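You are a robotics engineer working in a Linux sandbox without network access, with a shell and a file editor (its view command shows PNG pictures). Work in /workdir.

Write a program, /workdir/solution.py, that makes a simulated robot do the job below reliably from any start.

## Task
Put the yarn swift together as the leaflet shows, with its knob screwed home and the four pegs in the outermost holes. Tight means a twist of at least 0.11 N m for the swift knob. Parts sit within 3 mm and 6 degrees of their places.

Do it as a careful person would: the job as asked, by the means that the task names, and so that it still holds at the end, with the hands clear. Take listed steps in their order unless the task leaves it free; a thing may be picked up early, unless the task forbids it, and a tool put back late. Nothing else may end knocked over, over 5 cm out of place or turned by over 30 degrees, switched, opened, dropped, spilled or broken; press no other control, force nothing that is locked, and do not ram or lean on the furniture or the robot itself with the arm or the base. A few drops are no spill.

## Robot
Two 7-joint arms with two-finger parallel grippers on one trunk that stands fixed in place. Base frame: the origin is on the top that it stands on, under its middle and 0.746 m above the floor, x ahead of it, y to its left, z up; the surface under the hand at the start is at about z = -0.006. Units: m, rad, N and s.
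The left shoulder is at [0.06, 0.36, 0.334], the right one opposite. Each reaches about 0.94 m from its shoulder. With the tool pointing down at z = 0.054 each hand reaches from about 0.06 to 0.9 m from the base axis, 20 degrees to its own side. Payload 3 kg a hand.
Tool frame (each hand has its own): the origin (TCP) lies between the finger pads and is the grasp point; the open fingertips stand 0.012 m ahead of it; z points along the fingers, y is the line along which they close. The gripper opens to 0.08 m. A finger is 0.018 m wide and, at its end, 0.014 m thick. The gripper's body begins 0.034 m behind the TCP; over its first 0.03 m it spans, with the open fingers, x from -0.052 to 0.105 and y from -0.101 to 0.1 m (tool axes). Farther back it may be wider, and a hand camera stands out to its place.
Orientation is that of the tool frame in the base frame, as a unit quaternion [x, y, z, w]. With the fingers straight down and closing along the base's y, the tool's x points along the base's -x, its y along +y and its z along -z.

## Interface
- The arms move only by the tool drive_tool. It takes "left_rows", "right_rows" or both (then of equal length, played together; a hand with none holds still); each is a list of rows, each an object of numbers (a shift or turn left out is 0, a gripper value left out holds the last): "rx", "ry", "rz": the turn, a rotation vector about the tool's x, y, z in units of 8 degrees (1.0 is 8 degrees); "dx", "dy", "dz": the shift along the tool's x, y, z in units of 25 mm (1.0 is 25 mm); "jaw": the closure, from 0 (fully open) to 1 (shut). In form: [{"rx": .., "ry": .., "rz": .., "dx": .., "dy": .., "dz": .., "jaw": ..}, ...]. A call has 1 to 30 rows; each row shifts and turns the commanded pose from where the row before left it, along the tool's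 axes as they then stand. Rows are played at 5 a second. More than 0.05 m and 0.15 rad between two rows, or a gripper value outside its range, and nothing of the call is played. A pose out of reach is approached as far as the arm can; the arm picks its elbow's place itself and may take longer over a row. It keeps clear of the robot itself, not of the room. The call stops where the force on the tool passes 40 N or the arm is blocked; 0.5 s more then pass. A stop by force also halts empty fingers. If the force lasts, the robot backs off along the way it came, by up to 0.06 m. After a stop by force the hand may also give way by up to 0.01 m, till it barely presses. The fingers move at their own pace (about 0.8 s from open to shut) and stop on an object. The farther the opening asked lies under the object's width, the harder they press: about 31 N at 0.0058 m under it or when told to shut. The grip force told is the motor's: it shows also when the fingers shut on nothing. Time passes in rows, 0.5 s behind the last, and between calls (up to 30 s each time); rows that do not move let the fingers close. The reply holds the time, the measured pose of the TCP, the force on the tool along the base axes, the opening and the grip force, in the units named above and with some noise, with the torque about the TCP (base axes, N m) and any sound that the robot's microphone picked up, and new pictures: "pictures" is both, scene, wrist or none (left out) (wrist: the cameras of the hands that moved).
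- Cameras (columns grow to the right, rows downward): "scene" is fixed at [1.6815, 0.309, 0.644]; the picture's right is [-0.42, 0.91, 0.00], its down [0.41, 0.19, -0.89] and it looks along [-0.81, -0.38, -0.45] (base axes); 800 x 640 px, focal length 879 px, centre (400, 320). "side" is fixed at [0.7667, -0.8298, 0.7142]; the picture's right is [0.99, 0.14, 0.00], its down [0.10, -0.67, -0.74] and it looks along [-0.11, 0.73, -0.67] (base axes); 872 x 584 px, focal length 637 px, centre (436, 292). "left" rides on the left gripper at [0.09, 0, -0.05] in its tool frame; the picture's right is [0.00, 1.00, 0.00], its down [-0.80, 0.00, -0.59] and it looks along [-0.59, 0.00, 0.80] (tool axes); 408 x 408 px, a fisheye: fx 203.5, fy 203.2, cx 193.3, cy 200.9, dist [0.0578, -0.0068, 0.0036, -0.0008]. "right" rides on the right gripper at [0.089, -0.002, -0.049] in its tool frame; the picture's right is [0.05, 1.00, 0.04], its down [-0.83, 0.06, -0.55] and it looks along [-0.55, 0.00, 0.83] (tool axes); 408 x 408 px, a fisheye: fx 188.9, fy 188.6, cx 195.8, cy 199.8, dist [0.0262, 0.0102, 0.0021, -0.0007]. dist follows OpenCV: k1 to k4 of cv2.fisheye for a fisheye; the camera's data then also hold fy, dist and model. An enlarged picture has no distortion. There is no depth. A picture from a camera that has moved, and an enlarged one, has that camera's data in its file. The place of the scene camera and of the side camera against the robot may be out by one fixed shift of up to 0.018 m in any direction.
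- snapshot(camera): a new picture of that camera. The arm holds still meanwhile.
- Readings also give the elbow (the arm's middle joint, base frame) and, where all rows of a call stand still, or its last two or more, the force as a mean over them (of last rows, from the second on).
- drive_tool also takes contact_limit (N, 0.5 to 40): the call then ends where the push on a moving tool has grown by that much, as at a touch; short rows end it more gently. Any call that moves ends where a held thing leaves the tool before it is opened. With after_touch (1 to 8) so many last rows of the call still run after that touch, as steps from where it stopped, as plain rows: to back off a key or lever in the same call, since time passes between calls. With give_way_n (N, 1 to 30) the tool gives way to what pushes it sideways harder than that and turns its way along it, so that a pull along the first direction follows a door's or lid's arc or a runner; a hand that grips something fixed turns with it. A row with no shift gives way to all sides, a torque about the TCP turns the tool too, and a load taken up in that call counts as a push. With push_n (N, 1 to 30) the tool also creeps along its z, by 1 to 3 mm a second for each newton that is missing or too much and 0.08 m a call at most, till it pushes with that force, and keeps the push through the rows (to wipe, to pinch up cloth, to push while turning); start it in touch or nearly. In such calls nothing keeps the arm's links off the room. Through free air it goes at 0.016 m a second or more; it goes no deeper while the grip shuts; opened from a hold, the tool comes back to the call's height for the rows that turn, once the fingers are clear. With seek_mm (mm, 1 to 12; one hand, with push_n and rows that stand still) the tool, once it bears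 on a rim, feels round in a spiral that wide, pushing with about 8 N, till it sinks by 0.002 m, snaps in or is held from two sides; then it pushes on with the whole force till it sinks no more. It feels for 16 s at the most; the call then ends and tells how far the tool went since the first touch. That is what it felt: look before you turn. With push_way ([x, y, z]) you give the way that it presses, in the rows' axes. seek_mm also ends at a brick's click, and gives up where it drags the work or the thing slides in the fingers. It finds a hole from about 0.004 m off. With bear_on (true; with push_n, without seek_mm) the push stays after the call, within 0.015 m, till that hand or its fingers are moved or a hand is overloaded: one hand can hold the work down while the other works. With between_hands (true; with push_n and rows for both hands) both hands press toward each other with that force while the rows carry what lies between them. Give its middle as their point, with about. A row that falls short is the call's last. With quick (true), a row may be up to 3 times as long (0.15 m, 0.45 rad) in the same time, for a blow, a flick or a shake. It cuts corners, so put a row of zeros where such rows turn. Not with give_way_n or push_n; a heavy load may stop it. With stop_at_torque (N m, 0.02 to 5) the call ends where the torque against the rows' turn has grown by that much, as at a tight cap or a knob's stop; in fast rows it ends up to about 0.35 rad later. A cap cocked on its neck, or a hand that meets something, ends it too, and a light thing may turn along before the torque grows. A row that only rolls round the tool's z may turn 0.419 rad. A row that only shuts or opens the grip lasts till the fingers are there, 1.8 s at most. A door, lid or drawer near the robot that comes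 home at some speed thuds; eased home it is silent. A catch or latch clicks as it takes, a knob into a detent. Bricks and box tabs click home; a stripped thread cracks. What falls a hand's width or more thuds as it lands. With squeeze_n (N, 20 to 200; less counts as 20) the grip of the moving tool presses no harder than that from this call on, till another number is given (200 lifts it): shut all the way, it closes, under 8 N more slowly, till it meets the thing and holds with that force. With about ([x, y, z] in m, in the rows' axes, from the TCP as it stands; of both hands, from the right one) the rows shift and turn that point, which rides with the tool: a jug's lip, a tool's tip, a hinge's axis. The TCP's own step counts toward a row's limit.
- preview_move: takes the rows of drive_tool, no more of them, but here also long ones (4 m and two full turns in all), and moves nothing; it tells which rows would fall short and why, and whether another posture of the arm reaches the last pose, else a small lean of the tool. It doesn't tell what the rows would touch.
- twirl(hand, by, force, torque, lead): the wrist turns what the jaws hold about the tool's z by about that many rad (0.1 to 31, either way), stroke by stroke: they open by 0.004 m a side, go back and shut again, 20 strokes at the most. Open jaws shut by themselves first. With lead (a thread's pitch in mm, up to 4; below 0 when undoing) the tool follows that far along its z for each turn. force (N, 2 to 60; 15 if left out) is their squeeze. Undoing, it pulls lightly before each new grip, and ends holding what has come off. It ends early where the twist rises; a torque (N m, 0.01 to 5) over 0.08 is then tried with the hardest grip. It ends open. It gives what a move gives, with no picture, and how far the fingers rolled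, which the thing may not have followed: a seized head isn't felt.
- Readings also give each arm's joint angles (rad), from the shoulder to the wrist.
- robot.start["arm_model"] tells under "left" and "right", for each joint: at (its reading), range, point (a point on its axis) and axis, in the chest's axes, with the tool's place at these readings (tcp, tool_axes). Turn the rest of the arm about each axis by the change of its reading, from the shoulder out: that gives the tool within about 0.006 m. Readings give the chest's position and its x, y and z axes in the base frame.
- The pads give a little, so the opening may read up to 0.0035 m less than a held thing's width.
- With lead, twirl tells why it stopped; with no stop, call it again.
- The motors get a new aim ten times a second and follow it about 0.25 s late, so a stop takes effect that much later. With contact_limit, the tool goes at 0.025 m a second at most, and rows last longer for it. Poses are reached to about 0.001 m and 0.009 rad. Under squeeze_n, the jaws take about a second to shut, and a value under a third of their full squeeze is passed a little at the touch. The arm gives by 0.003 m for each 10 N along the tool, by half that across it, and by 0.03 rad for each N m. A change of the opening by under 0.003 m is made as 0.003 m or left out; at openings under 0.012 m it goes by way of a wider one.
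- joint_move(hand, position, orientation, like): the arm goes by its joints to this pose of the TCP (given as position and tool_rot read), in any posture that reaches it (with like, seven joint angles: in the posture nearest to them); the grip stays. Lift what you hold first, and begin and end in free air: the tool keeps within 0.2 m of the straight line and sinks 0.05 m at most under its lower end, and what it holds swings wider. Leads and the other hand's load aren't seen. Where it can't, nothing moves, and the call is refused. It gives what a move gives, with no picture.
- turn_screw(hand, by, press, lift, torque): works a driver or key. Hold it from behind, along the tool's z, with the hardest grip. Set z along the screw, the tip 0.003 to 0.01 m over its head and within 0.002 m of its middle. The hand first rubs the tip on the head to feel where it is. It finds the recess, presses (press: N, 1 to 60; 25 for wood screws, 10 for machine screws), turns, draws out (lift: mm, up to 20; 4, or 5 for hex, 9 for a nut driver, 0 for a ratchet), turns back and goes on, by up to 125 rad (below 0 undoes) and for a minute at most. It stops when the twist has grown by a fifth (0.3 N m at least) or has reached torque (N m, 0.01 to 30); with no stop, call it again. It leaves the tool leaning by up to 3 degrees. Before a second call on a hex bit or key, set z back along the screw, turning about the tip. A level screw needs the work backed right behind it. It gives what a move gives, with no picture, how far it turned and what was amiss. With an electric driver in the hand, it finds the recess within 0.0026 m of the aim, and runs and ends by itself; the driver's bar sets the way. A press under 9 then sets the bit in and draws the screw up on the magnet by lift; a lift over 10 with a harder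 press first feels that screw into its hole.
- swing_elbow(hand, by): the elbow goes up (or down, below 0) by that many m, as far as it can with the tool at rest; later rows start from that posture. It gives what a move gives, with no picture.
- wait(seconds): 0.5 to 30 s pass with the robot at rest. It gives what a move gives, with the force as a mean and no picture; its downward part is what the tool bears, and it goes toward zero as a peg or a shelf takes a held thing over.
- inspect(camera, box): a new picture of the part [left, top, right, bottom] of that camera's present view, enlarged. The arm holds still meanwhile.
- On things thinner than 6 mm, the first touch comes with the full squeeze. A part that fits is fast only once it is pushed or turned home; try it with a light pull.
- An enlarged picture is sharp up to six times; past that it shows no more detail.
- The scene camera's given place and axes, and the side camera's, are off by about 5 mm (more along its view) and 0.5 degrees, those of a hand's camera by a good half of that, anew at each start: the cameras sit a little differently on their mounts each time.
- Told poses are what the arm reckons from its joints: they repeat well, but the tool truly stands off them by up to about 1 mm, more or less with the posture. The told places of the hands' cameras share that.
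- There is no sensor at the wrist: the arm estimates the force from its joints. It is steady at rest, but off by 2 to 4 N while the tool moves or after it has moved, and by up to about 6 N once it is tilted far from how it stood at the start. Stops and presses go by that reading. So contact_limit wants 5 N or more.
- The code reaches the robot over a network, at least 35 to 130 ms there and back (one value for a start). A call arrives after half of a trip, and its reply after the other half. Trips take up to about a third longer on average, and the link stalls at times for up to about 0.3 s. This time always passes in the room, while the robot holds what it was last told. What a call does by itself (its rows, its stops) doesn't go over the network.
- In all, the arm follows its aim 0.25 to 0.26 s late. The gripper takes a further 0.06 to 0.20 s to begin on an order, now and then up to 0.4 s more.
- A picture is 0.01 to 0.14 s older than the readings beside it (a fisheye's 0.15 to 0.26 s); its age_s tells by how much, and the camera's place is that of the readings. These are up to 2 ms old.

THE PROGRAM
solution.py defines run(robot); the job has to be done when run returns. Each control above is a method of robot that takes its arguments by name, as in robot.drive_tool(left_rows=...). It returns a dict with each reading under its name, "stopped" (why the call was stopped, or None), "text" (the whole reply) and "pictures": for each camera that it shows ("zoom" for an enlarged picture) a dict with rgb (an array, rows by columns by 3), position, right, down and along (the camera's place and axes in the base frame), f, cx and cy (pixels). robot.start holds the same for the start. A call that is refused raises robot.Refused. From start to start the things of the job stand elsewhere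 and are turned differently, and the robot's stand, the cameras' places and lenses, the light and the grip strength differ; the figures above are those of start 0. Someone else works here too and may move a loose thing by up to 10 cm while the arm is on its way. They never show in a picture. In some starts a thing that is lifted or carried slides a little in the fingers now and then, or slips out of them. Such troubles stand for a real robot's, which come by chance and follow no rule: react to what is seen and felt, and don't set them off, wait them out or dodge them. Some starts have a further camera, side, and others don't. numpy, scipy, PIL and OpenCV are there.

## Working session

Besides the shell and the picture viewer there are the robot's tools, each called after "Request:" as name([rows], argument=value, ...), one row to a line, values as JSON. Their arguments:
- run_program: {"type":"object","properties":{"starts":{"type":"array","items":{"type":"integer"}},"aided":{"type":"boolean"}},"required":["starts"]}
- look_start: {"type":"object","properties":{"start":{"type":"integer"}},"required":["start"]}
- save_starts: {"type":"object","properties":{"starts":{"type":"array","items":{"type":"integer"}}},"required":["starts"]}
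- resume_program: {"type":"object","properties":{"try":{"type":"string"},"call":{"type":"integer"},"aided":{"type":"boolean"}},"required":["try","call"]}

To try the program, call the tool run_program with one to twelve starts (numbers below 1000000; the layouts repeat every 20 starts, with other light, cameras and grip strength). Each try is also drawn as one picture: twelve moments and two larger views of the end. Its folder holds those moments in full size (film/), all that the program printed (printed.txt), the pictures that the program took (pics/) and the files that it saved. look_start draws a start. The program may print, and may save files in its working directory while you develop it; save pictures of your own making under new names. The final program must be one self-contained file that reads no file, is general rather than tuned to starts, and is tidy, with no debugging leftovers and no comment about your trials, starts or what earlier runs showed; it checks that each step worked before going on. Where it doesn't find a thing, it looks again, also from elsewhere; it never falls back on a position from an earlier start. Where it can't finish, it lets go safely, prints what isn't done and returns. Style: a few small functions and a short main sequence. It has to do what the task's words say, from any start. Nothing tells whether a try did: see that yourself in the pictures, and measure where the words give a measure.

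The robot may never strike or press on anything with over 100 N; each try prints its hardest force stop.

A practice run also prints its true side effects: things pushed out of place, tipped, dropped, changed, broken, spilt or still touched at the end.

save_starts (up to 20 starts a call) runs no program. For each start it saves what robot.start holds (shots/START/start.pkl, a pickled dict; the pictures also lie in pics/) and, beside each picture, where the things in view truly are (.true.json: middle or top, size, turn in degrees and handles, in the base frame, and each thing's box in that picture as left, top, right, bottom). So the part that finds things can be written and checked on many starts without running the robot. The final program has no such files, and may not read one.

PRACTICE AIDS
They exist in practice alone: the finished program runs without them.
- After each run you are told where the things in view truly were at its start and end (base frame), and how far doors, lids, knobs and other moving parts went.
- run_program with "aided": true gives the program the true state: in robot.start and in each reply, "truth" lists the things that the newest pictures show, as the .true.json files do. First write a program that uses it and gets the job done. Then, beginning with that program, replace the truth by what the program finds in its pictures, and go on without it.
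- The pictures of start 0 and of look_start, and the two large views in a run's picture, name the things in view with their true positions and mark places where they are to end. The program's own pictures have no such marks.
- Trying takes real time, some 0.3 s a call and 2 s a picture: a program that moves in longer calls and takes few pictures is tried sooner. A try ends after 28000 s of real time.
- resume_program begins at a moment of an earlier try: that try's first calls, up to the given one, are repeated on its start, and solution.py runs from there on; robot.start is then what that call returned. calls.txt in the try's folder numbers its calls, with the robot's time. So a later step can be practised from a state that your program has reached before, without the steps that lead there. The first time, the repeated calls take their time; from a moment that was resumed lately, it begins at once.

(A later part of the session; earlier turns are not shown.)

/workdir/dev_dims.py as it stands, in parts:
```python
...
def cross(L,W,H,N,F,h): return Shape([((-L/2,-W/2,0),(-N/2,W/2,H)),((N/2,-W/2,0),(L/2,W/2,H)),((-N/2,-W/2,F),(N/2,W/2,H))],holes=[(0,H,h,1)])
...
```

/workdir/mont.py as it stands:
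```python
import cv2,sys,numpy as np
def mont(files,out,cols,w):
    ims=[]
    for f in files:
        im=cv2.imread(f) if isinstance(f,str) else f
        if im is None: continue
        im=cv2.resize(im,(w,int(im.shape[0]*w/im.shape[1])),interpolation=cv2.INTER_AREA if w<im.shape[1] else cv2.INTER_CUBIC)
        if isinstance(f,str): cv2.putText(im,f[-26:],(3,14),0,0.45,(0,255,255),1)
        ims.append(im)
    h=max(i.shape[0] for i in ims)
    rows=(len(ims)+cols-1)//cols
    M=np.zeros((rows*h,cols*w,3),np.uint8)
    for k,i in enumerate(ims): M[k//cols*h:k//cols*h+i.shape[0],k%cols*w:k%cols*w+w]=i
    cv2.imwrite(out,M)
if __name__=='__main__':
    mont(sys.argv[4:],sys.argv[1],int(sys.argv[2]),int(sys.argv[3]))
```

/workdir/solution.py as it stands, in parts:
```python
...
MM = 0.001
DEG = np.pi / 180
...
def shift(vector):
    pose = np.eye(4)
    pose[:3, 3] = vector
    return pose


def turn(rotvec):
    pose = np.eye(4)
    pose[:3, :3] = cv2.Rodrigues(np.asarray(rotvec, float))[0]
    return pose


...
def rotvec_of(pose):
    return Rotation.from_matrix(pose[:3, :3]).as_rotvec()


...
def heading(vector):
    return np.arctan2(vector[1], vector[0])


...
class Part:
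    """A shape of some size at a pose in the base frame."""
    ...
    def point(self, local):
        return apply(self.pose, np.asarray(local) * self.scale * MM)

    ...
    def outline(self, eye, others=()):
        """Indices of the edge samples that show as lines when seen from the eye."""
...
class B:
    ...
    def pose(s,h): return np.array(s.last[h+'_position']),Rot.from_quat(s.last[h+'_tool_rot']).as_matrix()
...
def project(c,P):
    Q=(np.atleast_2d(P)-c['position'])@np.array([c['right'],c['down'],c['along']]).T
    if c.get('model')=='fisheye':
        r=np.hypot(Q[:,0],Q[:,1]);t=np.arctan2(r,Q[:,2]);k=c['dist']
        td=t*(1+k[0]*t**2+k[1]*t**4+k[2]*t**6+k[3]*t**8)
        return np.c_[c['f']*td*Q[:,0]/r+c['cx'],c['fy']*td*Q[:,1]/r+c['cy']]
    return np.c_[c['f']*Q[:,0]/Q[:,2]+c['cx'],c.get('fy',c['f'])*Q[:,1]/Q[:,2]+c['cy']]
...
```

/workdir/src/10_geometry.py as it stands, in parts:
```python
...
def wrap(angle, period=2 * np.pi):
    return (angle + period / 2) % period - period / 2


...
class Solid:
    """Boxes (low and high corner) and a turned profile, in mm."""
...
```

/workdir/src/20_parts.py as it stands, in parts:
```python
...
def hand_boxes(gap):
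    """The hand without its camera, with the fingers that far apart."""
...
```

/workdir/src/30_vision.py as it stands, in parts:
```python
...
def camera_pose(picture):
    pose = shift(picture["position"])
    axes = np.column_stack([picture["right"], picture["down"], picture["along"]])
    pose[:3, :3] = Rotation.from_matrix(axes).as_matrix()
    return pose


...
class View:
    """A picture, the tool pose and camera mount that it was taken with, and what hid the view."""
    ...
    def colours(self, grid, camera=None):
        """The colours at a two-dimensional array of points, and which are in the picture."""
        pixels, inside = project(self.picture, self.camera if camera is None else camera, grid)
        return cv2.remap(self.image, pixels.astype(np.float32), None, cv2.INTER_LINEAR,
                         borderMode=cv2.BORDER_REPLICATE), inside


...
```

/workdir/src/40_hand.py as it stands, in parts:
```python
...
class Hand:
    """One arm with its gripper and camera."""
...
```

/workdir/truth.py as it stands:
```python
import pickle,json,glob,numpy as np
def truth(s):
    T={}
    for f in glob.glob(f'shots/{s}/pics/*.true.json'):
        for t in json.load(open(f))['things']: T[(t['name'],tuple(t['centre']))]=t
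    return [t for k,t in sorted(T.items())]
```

```bash
cd /workdir && cat > build.py <<'E'
import glob,sys
def source(): return ''.join(open(f).read() for f in sorted(glob.glob('/workdir/src/*.py')))
if __name__=='__main__':
    s=source()
    for t in sys.argv[1:]: s+='\n\n'+open(t).read()
    open('/workdir/solution.py','w').write(s)
    compile(s,'solution.py','exec'); print(len(s.splitlines()),'lines')
E
cat > lib.py <<'E'
import glob,pickle,time,sys
for _f in sorted(glob.glob('/workdir/src/*.py')): exec(compile(open(_f).read(),_f,'exec'))
from mont import mont
from truth import truth
np.set_printoptions(suppress=True,linewidth=200)
def draw(parts,view,k=2,camera=None,im=None,col=(255,255,0),others=()):
    if im is None: im=cv2.resize(view.picture['rgb'][...,::-1],None,fx=k,fy=k,interpolation=cv2.INTER_CUBIC)
    camera=view.camera if camera is None else camera
    for part in parts:
        P=part.point(part.shape.points[part.outline(camera[:3,3],[*view.blockers,*others])])
        uv,ok=project(view.picture,camera,P)
        for u in uv[ok]: cv2.circle(im,tuple((((u+.5)*k-.5)*16).astype(int).tolist()),20,col,-1,cv2.LINE_AA,4)
    return im
KINDS={'spindle foot':FOOT,'cross foot':CROSS,'turned spacer':SPACER,'nylon ring':RING,'swift knob':KNOB,'skein peg':PEG}
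def true_part(t,scale):
    k=KINDS.get(t['name'])
    if t['name']=='swift arm': k=LOWER_ARM if t['tilt']<90 else UPPER_ARM
    if k is None: return None
    return Part(k,shift(t['centre'])@turn(Z*t['yaw']*DEG)@shift(-k.shape.bounds.mean(0)*scale*MM),scale)
def true_parts(T):
    sc=[t['size'][0]/0.8 for t in T if 'board' in t['name']][0]
    return [p for p in (true_part(t,sc) for t in T) if p]
def show(p): return f"{p.kind.name} pos {(p.pose[:3,3]/MM).round(1)} tilt {(p.pose[:2,2]/DEG).round(1)} yaw {heading(p.pose[:3,0])/DEG:.1f} sc {p.scale:.4f}"
E
cat > t5.py <<'E'
from lib import *
class R: pass
for run,s in (('007_start3',3),('008_start7',7),('008_start19',19)):
    r=R(); r.start=pickle.load(open(f'shots/{s}/start.pkl','rb'))
    P=pickle.load(open(f'runs/{run}/pics.pkl','rb'))
    for p in P: p['right']=np.cross(p['down'],p['along'])
    H={h:Hand(r,h) for h in ('left','right')}
    def view(p):
        h=H[p['hand']]; tool=camera_pose(p)@inv(h.told_mount)
        return View(p,tool,h.mount,[Part(Kind('hand',Solid(hand_boxes(p['gap']))),tool)])
    ims=[]
    for h,idx in (('left',(0,1)),('right',(3,4))):
        V=[view(P[i]) for i in idx]
        t=time.time()
        F=[fit(Part(PADS,V[0].tool),[View(v.picture,v.tool,v.mount) for v in V],shifts=0,turns=0,mount=(2.5*MM,0.15*DEG)) for _ in range(6)]
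        print(run,h,time.time()-t)
        for f in F: print('  ',round(f.support,2),(f.correction[:3,3]/MM).round(2),(rotvec_of(f.correction)/DEG).round(2))
        b=max(F,key=lambda f:f.support); H[h].mount=b.correction@H[h].mount
        for i in idx:
            v=view(P[i]); v.blockers=[]; ims.append(draw([Part(PADS,v.tool)],v))
    TP=true_parts(truth(s))
    foot=[p for p in TP if p.kind is FOOT][0]
    print(show(foot)); foot.scale=0.97
    V=[view(p) for p in P if p['tag']=='spindle foot']
    for sel in ((0,1,4,5,10,11),(0,1,4,5,10,11,12,13),range(14)):
        t=time.time(); f=fit(foot,[V[i] for i in sel],stretch=0.03,mount=(0.4*MM,0.3*DEG))
        print(show(f.part),round(f.support,2),(f.correction[:3,3]/MM).round(2),(rotvec_of(f.correction)/DEG).round(2),round(time.time()-t,2))
    H['right'].mount=f.correction@H['right'].mount
    ims+= [draw([f.part],view(P[i])) for i in (6,7,16,17)]
    mont(ims,f'v/t5_{s}.png',4,500)
E
python3 t5.py
```

```text
007_start3 left 0.08311629295349121
   0.93 [-5.94  1.45 -0.5 ] [ 0.11  0.01 -0.06]
   0.93 [-5.94  1.45 -0.5 ] [ 0.11  0.01 -0.06]
   0.93 [-5.94  1.45 -0.5 ] [ 0.11  0.01 -0.06]
   0.93 [-5.94  1.45 -0.5 ] [ 0.11  0.01 -0.06]
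   0.93 [-5.94  1.45 -0.5 ] [ 0.11  0.01 -0.06]
   0.93 [-5.94  1.45 -0.5 ] [ 0.11  0.01 -0.06]
007_start3 right 0.06784605979919434
   0.93 [ 0.56  0.47 -0.69] [-0.06 -0.04  0.05]
   0.93 [ 0.56  0.47 -0.69] [-0.06 -0.04  0.05]
   0.93 [ 0.56  0.47 -0.69] [-0.06 -0.03  0.05]
   0.93 [ 0.56  0.47 -0.69] [-0.06 -0.04  0.05]
   0.93 [ 0.56  0.47 -0.69] [-0.06 -0.04  0.05]
   0.93 [ 0.56  0.47 -0.69] [-0.06 -0.04  0.05]
spindle foot pos [ 515.  -132.    -0.8] tilt [0. 0.] yaw 59.0 sc 0.9825
spindle foot pos [ 515.  -131.7   -1.3] tilt [ 0. -0.] yaw 59.2 sc 0.9804 0.89 [-0.03  0.08 -0.01] [-0.11 -0.24  0.  ] 0.1
spindle foot pos [ 515.  -131.6   -1.3] tilt [ 0. -0.] yaw 59.2 sc 0.9802 0.91 [-0.03  0.12 -0.01] [-0.12 -0.24 -0.  ] 0.15
spindle foot pos [ 515.  -131.6   -1.3] tilt [ 0. -0.] yaw 59.2 sc 0.9804 0.89 [-0.    0.1  -0.07] [-0.11 -0.22 -0.06] 0.25
008_start7 left 0.07032084465026855
   0.92 [-2.33 -0.49  0.61] [ 0.06 -0.07 -0.06]
   0.92 [-2.32 -0.49  0.61] [ 0.06 -0.07 -0.06]
   0.92 [-2.32 -0.5   0.61] [ 0.06 -0.07 -0.06]
   0.92 [-2.31 -0.5   0.61] [ 0.06 -0.07 -0.06]
   0.92 [-2.32 -0.5   0.61] [ 0.06 -0.07 -0.06]
   0.92 [-2.33 -0.49  0.61] [ 0.06 -0.07 -0.06]
008_start7 right 0.07863736152648926
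   0.92 [-2.97  1.18 -3.04] [-0.16 -0.02  0.08]
   0.93 [-2.97  1.18 -3.04] [-0.16 -0.02  0.08]
   0.93 [-2.97  1.18 -3.04] [-0.16 -0.02  0.08]
   0.54 [-2.9  -3.61 -3.04] [-0.11 -0.02  0.1 ]
   0.93 [-2.97  1.18 -3.04] [-0.16 -0.02  0.08]
   0.93 [-2.97  1.18 -3.04] [-0.16 -0.02  0.08]
spindle foot pos [615.  -84.    3.3] tilt [0. 0.] yaw 53.0 sc 1.0000
spindle foot pos [614.5 -83.2   3.5] tilt [ 0. -0.] yaw 53.1 sc 0.9973 0.91 [-0.04 -0.14  0.  ] [-0.19 -0.25  0.  ] 0.11
spindle foot pos [614.5 -83.2   3.4] tilt [ 0. -0.] yaw 53.1 sc 0.9979 0.92 [-0.05 -0.12  0.  ] [-0.19 -0.25  0.  ] 0.15
spindle foot pos [614.5 -83.3   3.3] tilt [ 0. -0.] yaw 53.2 sc 0.9984 0.91 [-0.01 -0.08  0.05] [-0.19 -0.24 -0.04] 0.25
008_start19 left 0.07229137420654297
   0.45 [ 0.81  1.11 -2.46] [-0.09 -0.02  0.05]
   0.45 [ 0.64 -3.55 -2.05] [ 0.12  0.02 -0.08]
   0.45 [ 0.64 -3.55 -2.06] [ 0.12  0.02 -0.08]
   0.45 [ 0.8   1.11 -2.46] [-0.09 -0.02  0.05]
   0.45 [ 0.8   1.11 -2.46] [-0.09 -0.02  0.05]
   0.45 [ 0.8   1.11 -2.47] [-0.09 -0.02  0.05]
008_start19 right 0.07075262069702148
   0.87 [-4.27  0.23  0.59] [-0.07  0.02  0.03]
   0.87 [-4.27  0.23  0.59] [-0.07  0.02  0.03]
   0.87 [-4.27  0.23  0.59] [-0.07  0.02  0.03]
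   0.87 [-4.27  0.23  0.59] [-0.07  0.02  0.03]
   0.87 [-4.27  0.23  0.59] [-0.07  0.02  0.03]
   0.87 [-4.27  0.23  0.59] [-0.07  0.02  0.03]
spindle foot pos [ 566.  -217.     6.5] tilt [0. 0.] yaw 46.0 sc 0.9375
spindle foot pos [ 566.4 -216.1    5.9] tilt [-0. -0.] yaw 46.1 sc 0.9408 0.88 [ 0.05 -0.02 -0.01] [-0.15  0.01  0.  ] 0.11
spindle foot pos [ 566.4 -216.     5.8] tilt [ 0. -0.] yaw 46.1 sc 0.9412 0.89 [ 0.05  0.01 -0.01] [-0.16  0.04  0.  ] 0.14
spindle foot pos [ 566.4 -216.1    6.3] tilt [ 0. -0.] yaw 46.1 sc 0.9391 0.87 [-0.17  0.02 -0.13] [-0.16  0.05 -0.07] 0.25
```

View /workdir/v/t5_19.png

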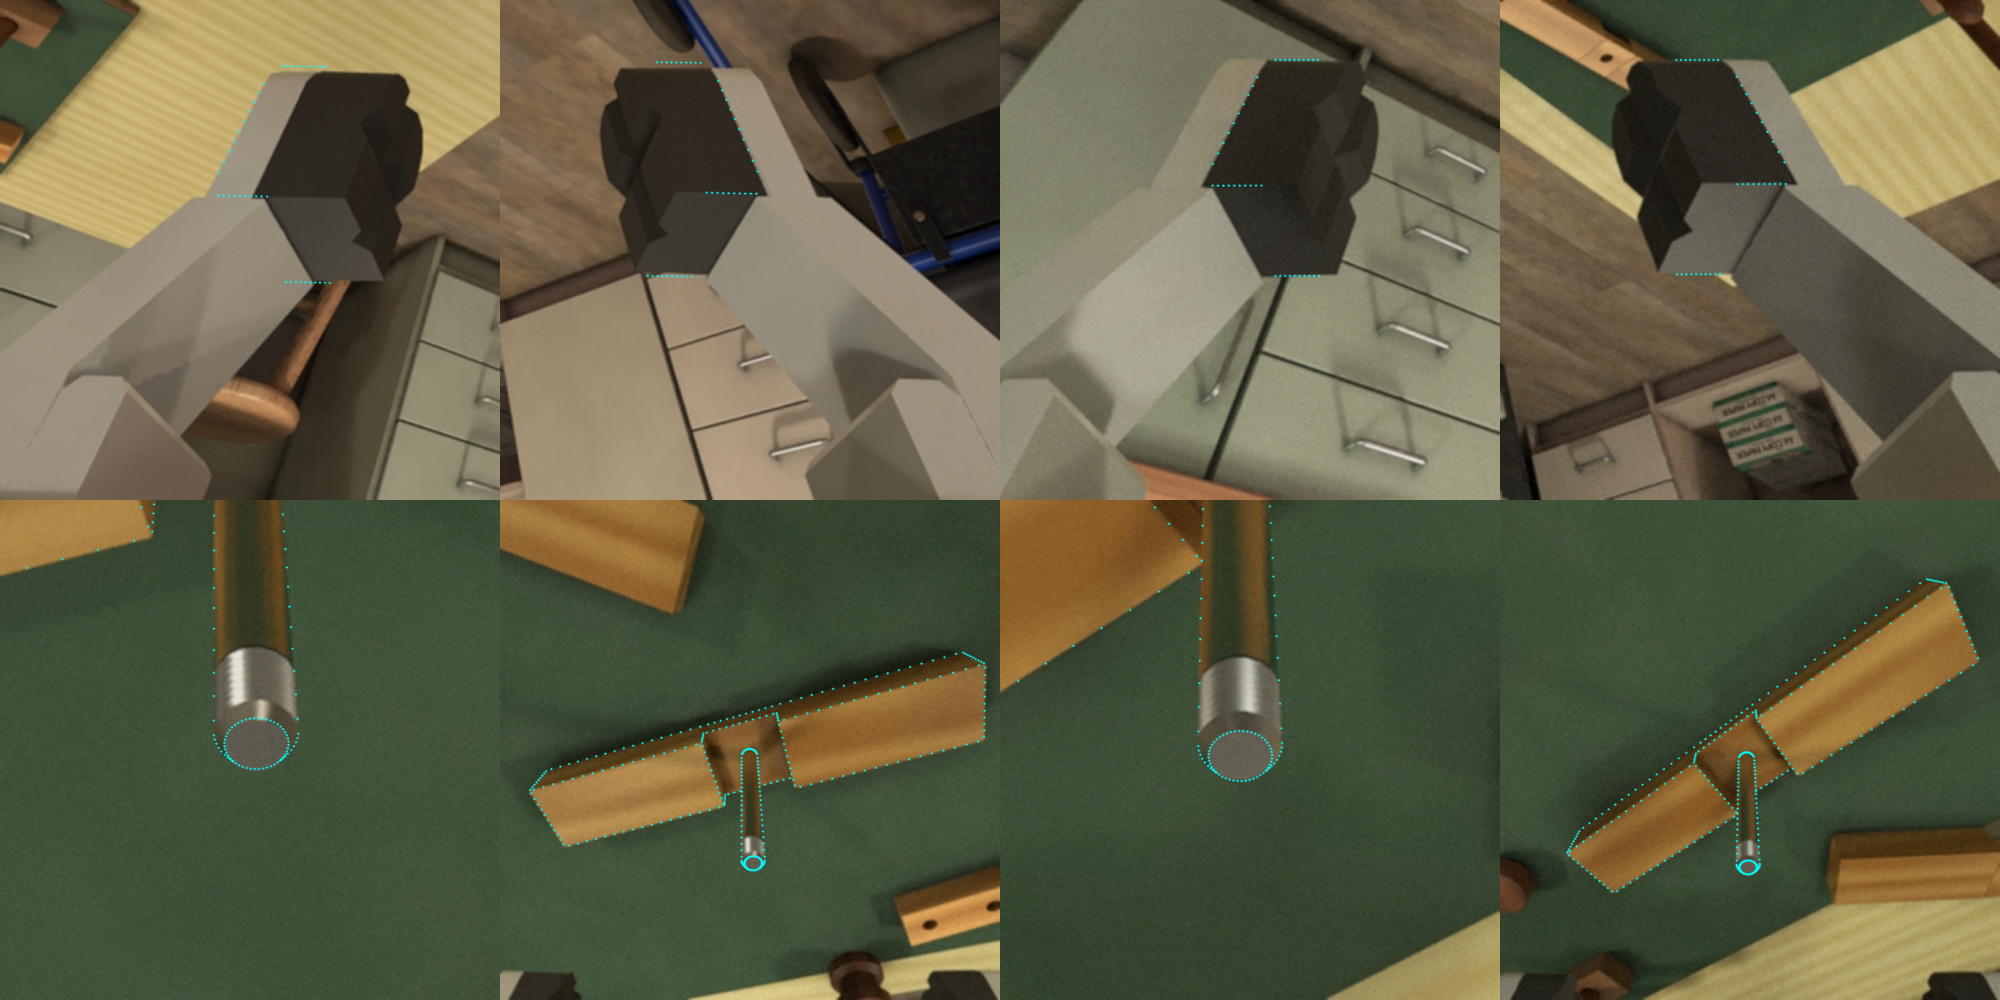

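```bash
cd /workdir && cat > t6.py <<'E'
from lib import *
import os
ims=[]
for s in sorted(int(d) for d in os.listdir('shots')):
    st=pickle.load(open(f'shots/{s}/start.pkl','rb')); T={t['name']:t for t in truth(s)}
    b=T['green project board']
    p=st['pictures']['scene']; v=View(p,camera_pose(p),np.eye(4))
    g=np.moveaxis(np.mgrid[0:1.3:0.004,-0.9:0.9:0.004,0:1],0,-1)[:,:,0]
    c,ins=v.colours(g); r,gg,bl=np.moveaxis(c,-1,0)
    m=ins&(gg>1.15*r+3)&(gg>1.05*bl)
    m=ndimage.binary_opening(m,iterations=2)
    lab,n=ndimage.label(ndimage.binary_dilation(m,iterations=6)); big=m&(lab==np.argmax(np.bincount(lab[m])))
    (x,y),(w,h),a=cv2.minAreaRect(g[big][:,:2].astype(np.float32))
    if w<h: w,h,a=h,w,a+90
    print(s,np.round([x-b['centre'][0],y-b['centre'][1],w-b['size'][0],h-b['size'][1]],3),round(wrap(a-b['yaw'],180),1),st['left_position'],st['right_position'],st['left_tool_rot'],st['right_tool_rot'],T['yarn swift leaflet']['size'])
    im=c[...,::-1].astype(np.uint8).copy(); im[~ins]=0; im[big]//=2; ims.append(im)
mont(ims,'v/a.png',8,240)
E
python3 t6.py
```

```text
0 [-0.012  0.001 -0.004 -0.009] -0.2 [0.6121, 0.0883, 0.3166] [0.4769, -0.3308, 0.2748] [0.0, 1.0, 0.0, 0.0] [0.0, 1.0, 0.0, 0.0] [0.42, 0.193, 0.265]
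1 [ 0.004 -0.027  0.006 -0.004] 0.1 [0.6409, 0.0829, 0.2943] [0.5082, -0.3835, 0.2858] [-0.001, 1.0, 0.0, 0.0] [-0.001, 1.0, 0.0, 0.0] [0.42, 0.193, 0.265]
2 [-0.034 -0.011  0.015  0.013] 0.5 [0.526, 0.0863, 0.3514] [0.516, -0.4305, 0.2591] [0.0, 1.0, 0.0, 0.0] [0.001, 1.0, 0.0, 0.0] [0.42, 0.193, 0.265]
3 [-0.017  0.02   0.009  0.002] 0.3 [0.549, 0.1082, 0.2516] [0.5037, -0.366, 0.2917] [0.001, 1.0, -0.001, 0.0] [0.001, 1.0, 0.0, 0.0] [0.42, 0.193, 0.265]
4 [-0.001 -0.009 -0.019 -0.012] -0.1 [0.6846, 0.1298, 0.279] [0.5318, -0.3324, 0.2467] [0.0, 1.0, 0.0, -0.001] [0.001, 1.0, 0.0, 0.0] [0.42, 0.193, 0.265]
5 [-0.013 -0.033  0.023  0.005] -0.1 [0.6428, 0.2109, 0.3464] [0.454, -0.265, 0.2494] [0.0, 1.0, 0.0, 0.0] [-0.001, 1.0, 0.0, 0.0] [0.42, 0.193, 0.265]
6 [ 0.007 -0.    -0.002 -0.003] -0.0 [0.5981, 0.0819, 0.3241] [0.4897, -0.4603, 0.2915] [0.0, 1.0, 0.0, 0.0] [0.0, 1.0, 0.0, 0.0] [0.42, 0.193, 0.265]
7 [ 0.009 -0.005 -0.004 -0.007] 0.1 [0.6599, 0.1585, 0.2687] [0.5193, -0.2705, 0.2709] [0.0, 1.0, 0.0, 0.0] [0.0, 1.0, 0.0, 0.0] [0.42, 0.193, 0.265]
8 [ 0.162  0.226 -0.697 -0.248] 78.7 [0.6, 0.2018, 0.2583] [0.5668, -0.2976, 0.269] [0.001, 1.0, 0.0, 0.001] [0.0, 1.0, 0.0, 0.0] [0.42, 0.193, 0.265]
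9 [ 0.103  0.189 -0.423 -0.185] -17.9 [0.6223, 0.1698, 0.2546] [0.4449, -0.306, 0.2486] [0.0, 1.0, 0.0, 0.0] [0.0, 1.0, 0.0, 0.0] [0.42, 0.193, 0.265]
10 [ 0.18   0.251 -0.644 -0.236] 87.0 [0.6147, 0.1475, 0.2834] [0.4708, -0.3089, 0.2605] [0.0, 1.0, 0.0, 0.0] [0.0, 1.0, -0.001, -0.001] [0.42, 0.193, 0.265]
11 [-0.014 -0.    -0.003  0.004] 0.5 [0.5235, 0.1968, 0.2566] [0.6171, -0.2732, 0.3246] [0.0, 1.0, 0.0, 0.0] [0.0, 1.0, 0.0, 0.0] [0.42, 0.193, 0.265]
12 [-0.05  -0.038  0.068  0.019] -0.1 [0.6384, 0.117, 0.254] [0.503, -0.3591, 0.3558] [0.0, 1.0, 0.0, 0.0] [0.0, 1.0, 0.0, 0.0] [0.42, 0.193, 0.265]Traceback (most recent call last):
  File "/workdir/t6.py", line 15, in <module>
    print(s,np.round([x-b['centre'][0],y-b['centre'][1],w-b['size'][0],h-b['size'][1]],3),round(wrap(a-b['yaw'],180),1),st['left_position'],st['right_position'],st['left_tool_rot'],st['right_tool_rot'],T['yarn swift leaflet']['size'])
                                                                                                                                                                                                          ~^^^^^^^^^^^^^^^^^^^^^^
KeyError: 'yarn swift leaflet'
```

```bash
cd /workdir && python3 - <<'E'
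s=open('t6.py').read()
s=s.replace("m=ins&(gg>1.15*r+3)&(gg>1.05*bl)","gr=np.log(c+10)@[-0.75,1,-0.25]; lo,hi=np.percentile(gr[ins],[25,96]); m=ins&(gr>(lo+hi)/2)")
s=s.replace(",st['left_tool_rot'],st['right_tool_rot'],T['yarn swift leaflet']['size']",",round(lo,2),round(hi,2)")
open('t6.py','w').write(s)
E
python3 t6.py
```

```text
0 [-0.016 -0.002  0.009 -0.001] -0.5 [0.6121, 0.0883, 0.3166] [0.4769, -0.3308, 0.2748] -0.12 0.18
1 [ 0.004 -0.029  0.012 -0.   ] 0.1 [0.6409, 0.0829, 0.2943] [0.5082, -0.3835, 0.2858] -0.08 0.24
2 [-0.035 -0.011  0.018  0.014] 0.4 [0.526, 0.0863, 0.3514] [0.516, -0.4305, 0.2591] -0.04 0.29
3 [-0.017  0.024  0.019  0.009] 0.6 [0.549, 0.1082, 0.2516] [0.5037, -0.366, 0.2917] -0.05 0.2
4 [ 0.001 -0.007 -0.011 -0.008] -0.3 [0.6846, 0.1298, 0.279] [0.5318, -0.3324, 0.2467] -0.13 0.21
5 [-0.014 -0.034  0.028  0.008] -0.0 [0.6428, 0.2109, 0.3464] [0.454, -0.265, 0.2494] -0.04 0.26
6 [0.007 0.    0.001 0.001] -0.2 [0.5981, 0.0819, 0.3241] [0.4897, -0.4603, 0.2915] -0.06 0.26
7 [ 0.008 -0.005 -0.002 -0.005] -0.0 [0.6599, 0.1585, 0.2687] [0.5193, -0.2705, 0.2709] 0.01 0.26
8 [-0.019 -0.04   0.036  0.007] -0.4 [0.6, 0.2018, 0.2583] [0.5668, -0.2976, 0.269] -0.14 0.17
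9 [-0.022 -0.013  0.027  0.003] -1.0 [0.6223, 0.1698, 0.2546] [0.4449, -0.306, 0.2486] -0.12 0.17
10 [-0.002  0.013 -0.004 -0.004] -0.2 [0.6147, 0.1475, 0.2834] [0.4708, -0.3089, 0.2605] -0.12 0.14
11 [-0.014 -0.001 -0.001  0.006] 0.5 [0.5235, 0.1968, 0.2566] [0.6171, -0.2732, 0.3246] 0.06 0.28
12 [-0.052 -0.039  0.075  0.023] -0.1 [0.6384, 0.117, 0.254] [0.503, -0.3591, 0.3558] -0.0 0.28
13 [ 0.011  0.006 -0.014 -0.004] 0.6 [0.5549, 0.7865, 0.2469] [0.5621, -0.2779, 0.2972] -0.09 0.21
14 [-0.001 -0.004 -0.008 -0.006] 0.4 [0.66, 0.1744, 0.3042] [0.4686, -0.3056, 0.2961] -0.02 0.24
15 [-0.03  -0.016  0.022  0.008] 0.5 [0.5831, 0.1636, 0.2737] [0.5045, -0.2974, 0.3175] -0.09 0.17
16 [-0.007  0.014  0.003  0.002] -0.2 [0.5868, 0.0883, 0.3273] [0.4536, -0.3078, 0.2525] -0.03 0.3
17 [0.019 0.008 0.018 0.007] -0.3 [0.6239, 0.122, 0.3031] [0.4253, -0.3225, 0.2772] -0.06 0.23
18 [-0.006 -0.004 -0.013 -0.001] 0.0 [0.6805, 0.1629, 0.2728] [0.4686, -0.3346, 0.3322] -0.01 0.28
19 [-0.01  -0.013  0.023  0.001] -0.3 [0.5956, 0.0205, 0.2961] [0.4252, -0.3641, 0.3425] -0.04 0.26
20 [-0.024  0.     0.021  0.006] -0.3 [0.5178, 0.6483, 0.2816] [0.4709, -0.3079, 0.3322] -0.06 0.24
21 [0.004 0.025 0.018 0.01 ] 0.1 [0.6034, 0.0857, 0.2462] [0.5353, -0.3216, 0.2864] -0.05 0.24
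22 [-0.002  0.014  0.013  0.008] -0.6 [0.5548, 0.1021, 0.3378] [0.4583, -0.2947, 0.2772] -0.08 0.18
24 [ 0.01   0.004 -0.014 -0.009] -1.2 [0.6605, 0.2288, 0.2523] [0.6127, -0.3195, 0.3517] -0.03 0.3
33 [-0.014 -0.002  0.012  0.004] 0.3 [0.565, 0.1613, 0.2565] [0.5607, -0.2858, 0.2725] -0.14 0.24
37 [-0.02  -0.008 -0.002  0.003] 0.5 [0.5298, 0.6286, 0.2919] [0.418, -0.3091, 0.2861] 0.01 0.29
41 [-0.022  0.022  0.015  0.007] 0.5 [0.5852, 0.1245, 0.3269] [0.4335, -0.3356, 0.3529] -0.14 0.28
57 [0.002 0.008 0.005 0.   ] -0.3 [0.5549, 0.0456, 0.3342] [0.4502, -0.2947, 0.2638] -0.07 0.21
1001 [-0.022  0.035  0.032  0.017] 0.3 [0.6587, 0.1822, 0.347] [0.5934, -0.3177, 0.3073] -0.06 0.25
1017 [0.013 0.013 0.02  0.008] 0.0 [0.5584, 0.0423, 0.3049] [0.4644, -0.2719, 0.3161] -0.11 0.22
77777 [-0.064 -0.033  0.052  0.019] 0.1 [0.5763, 0.1188, 0.3375] [0.5239, -0.4309, 0.3484] -0.08 0.17
500013 [0.002 0.034 0.01  0.003] 0.2 [0.5068, 0.22, 0.2831] [0.5369, -0.309, 0.2641] -0.09 0.2
```

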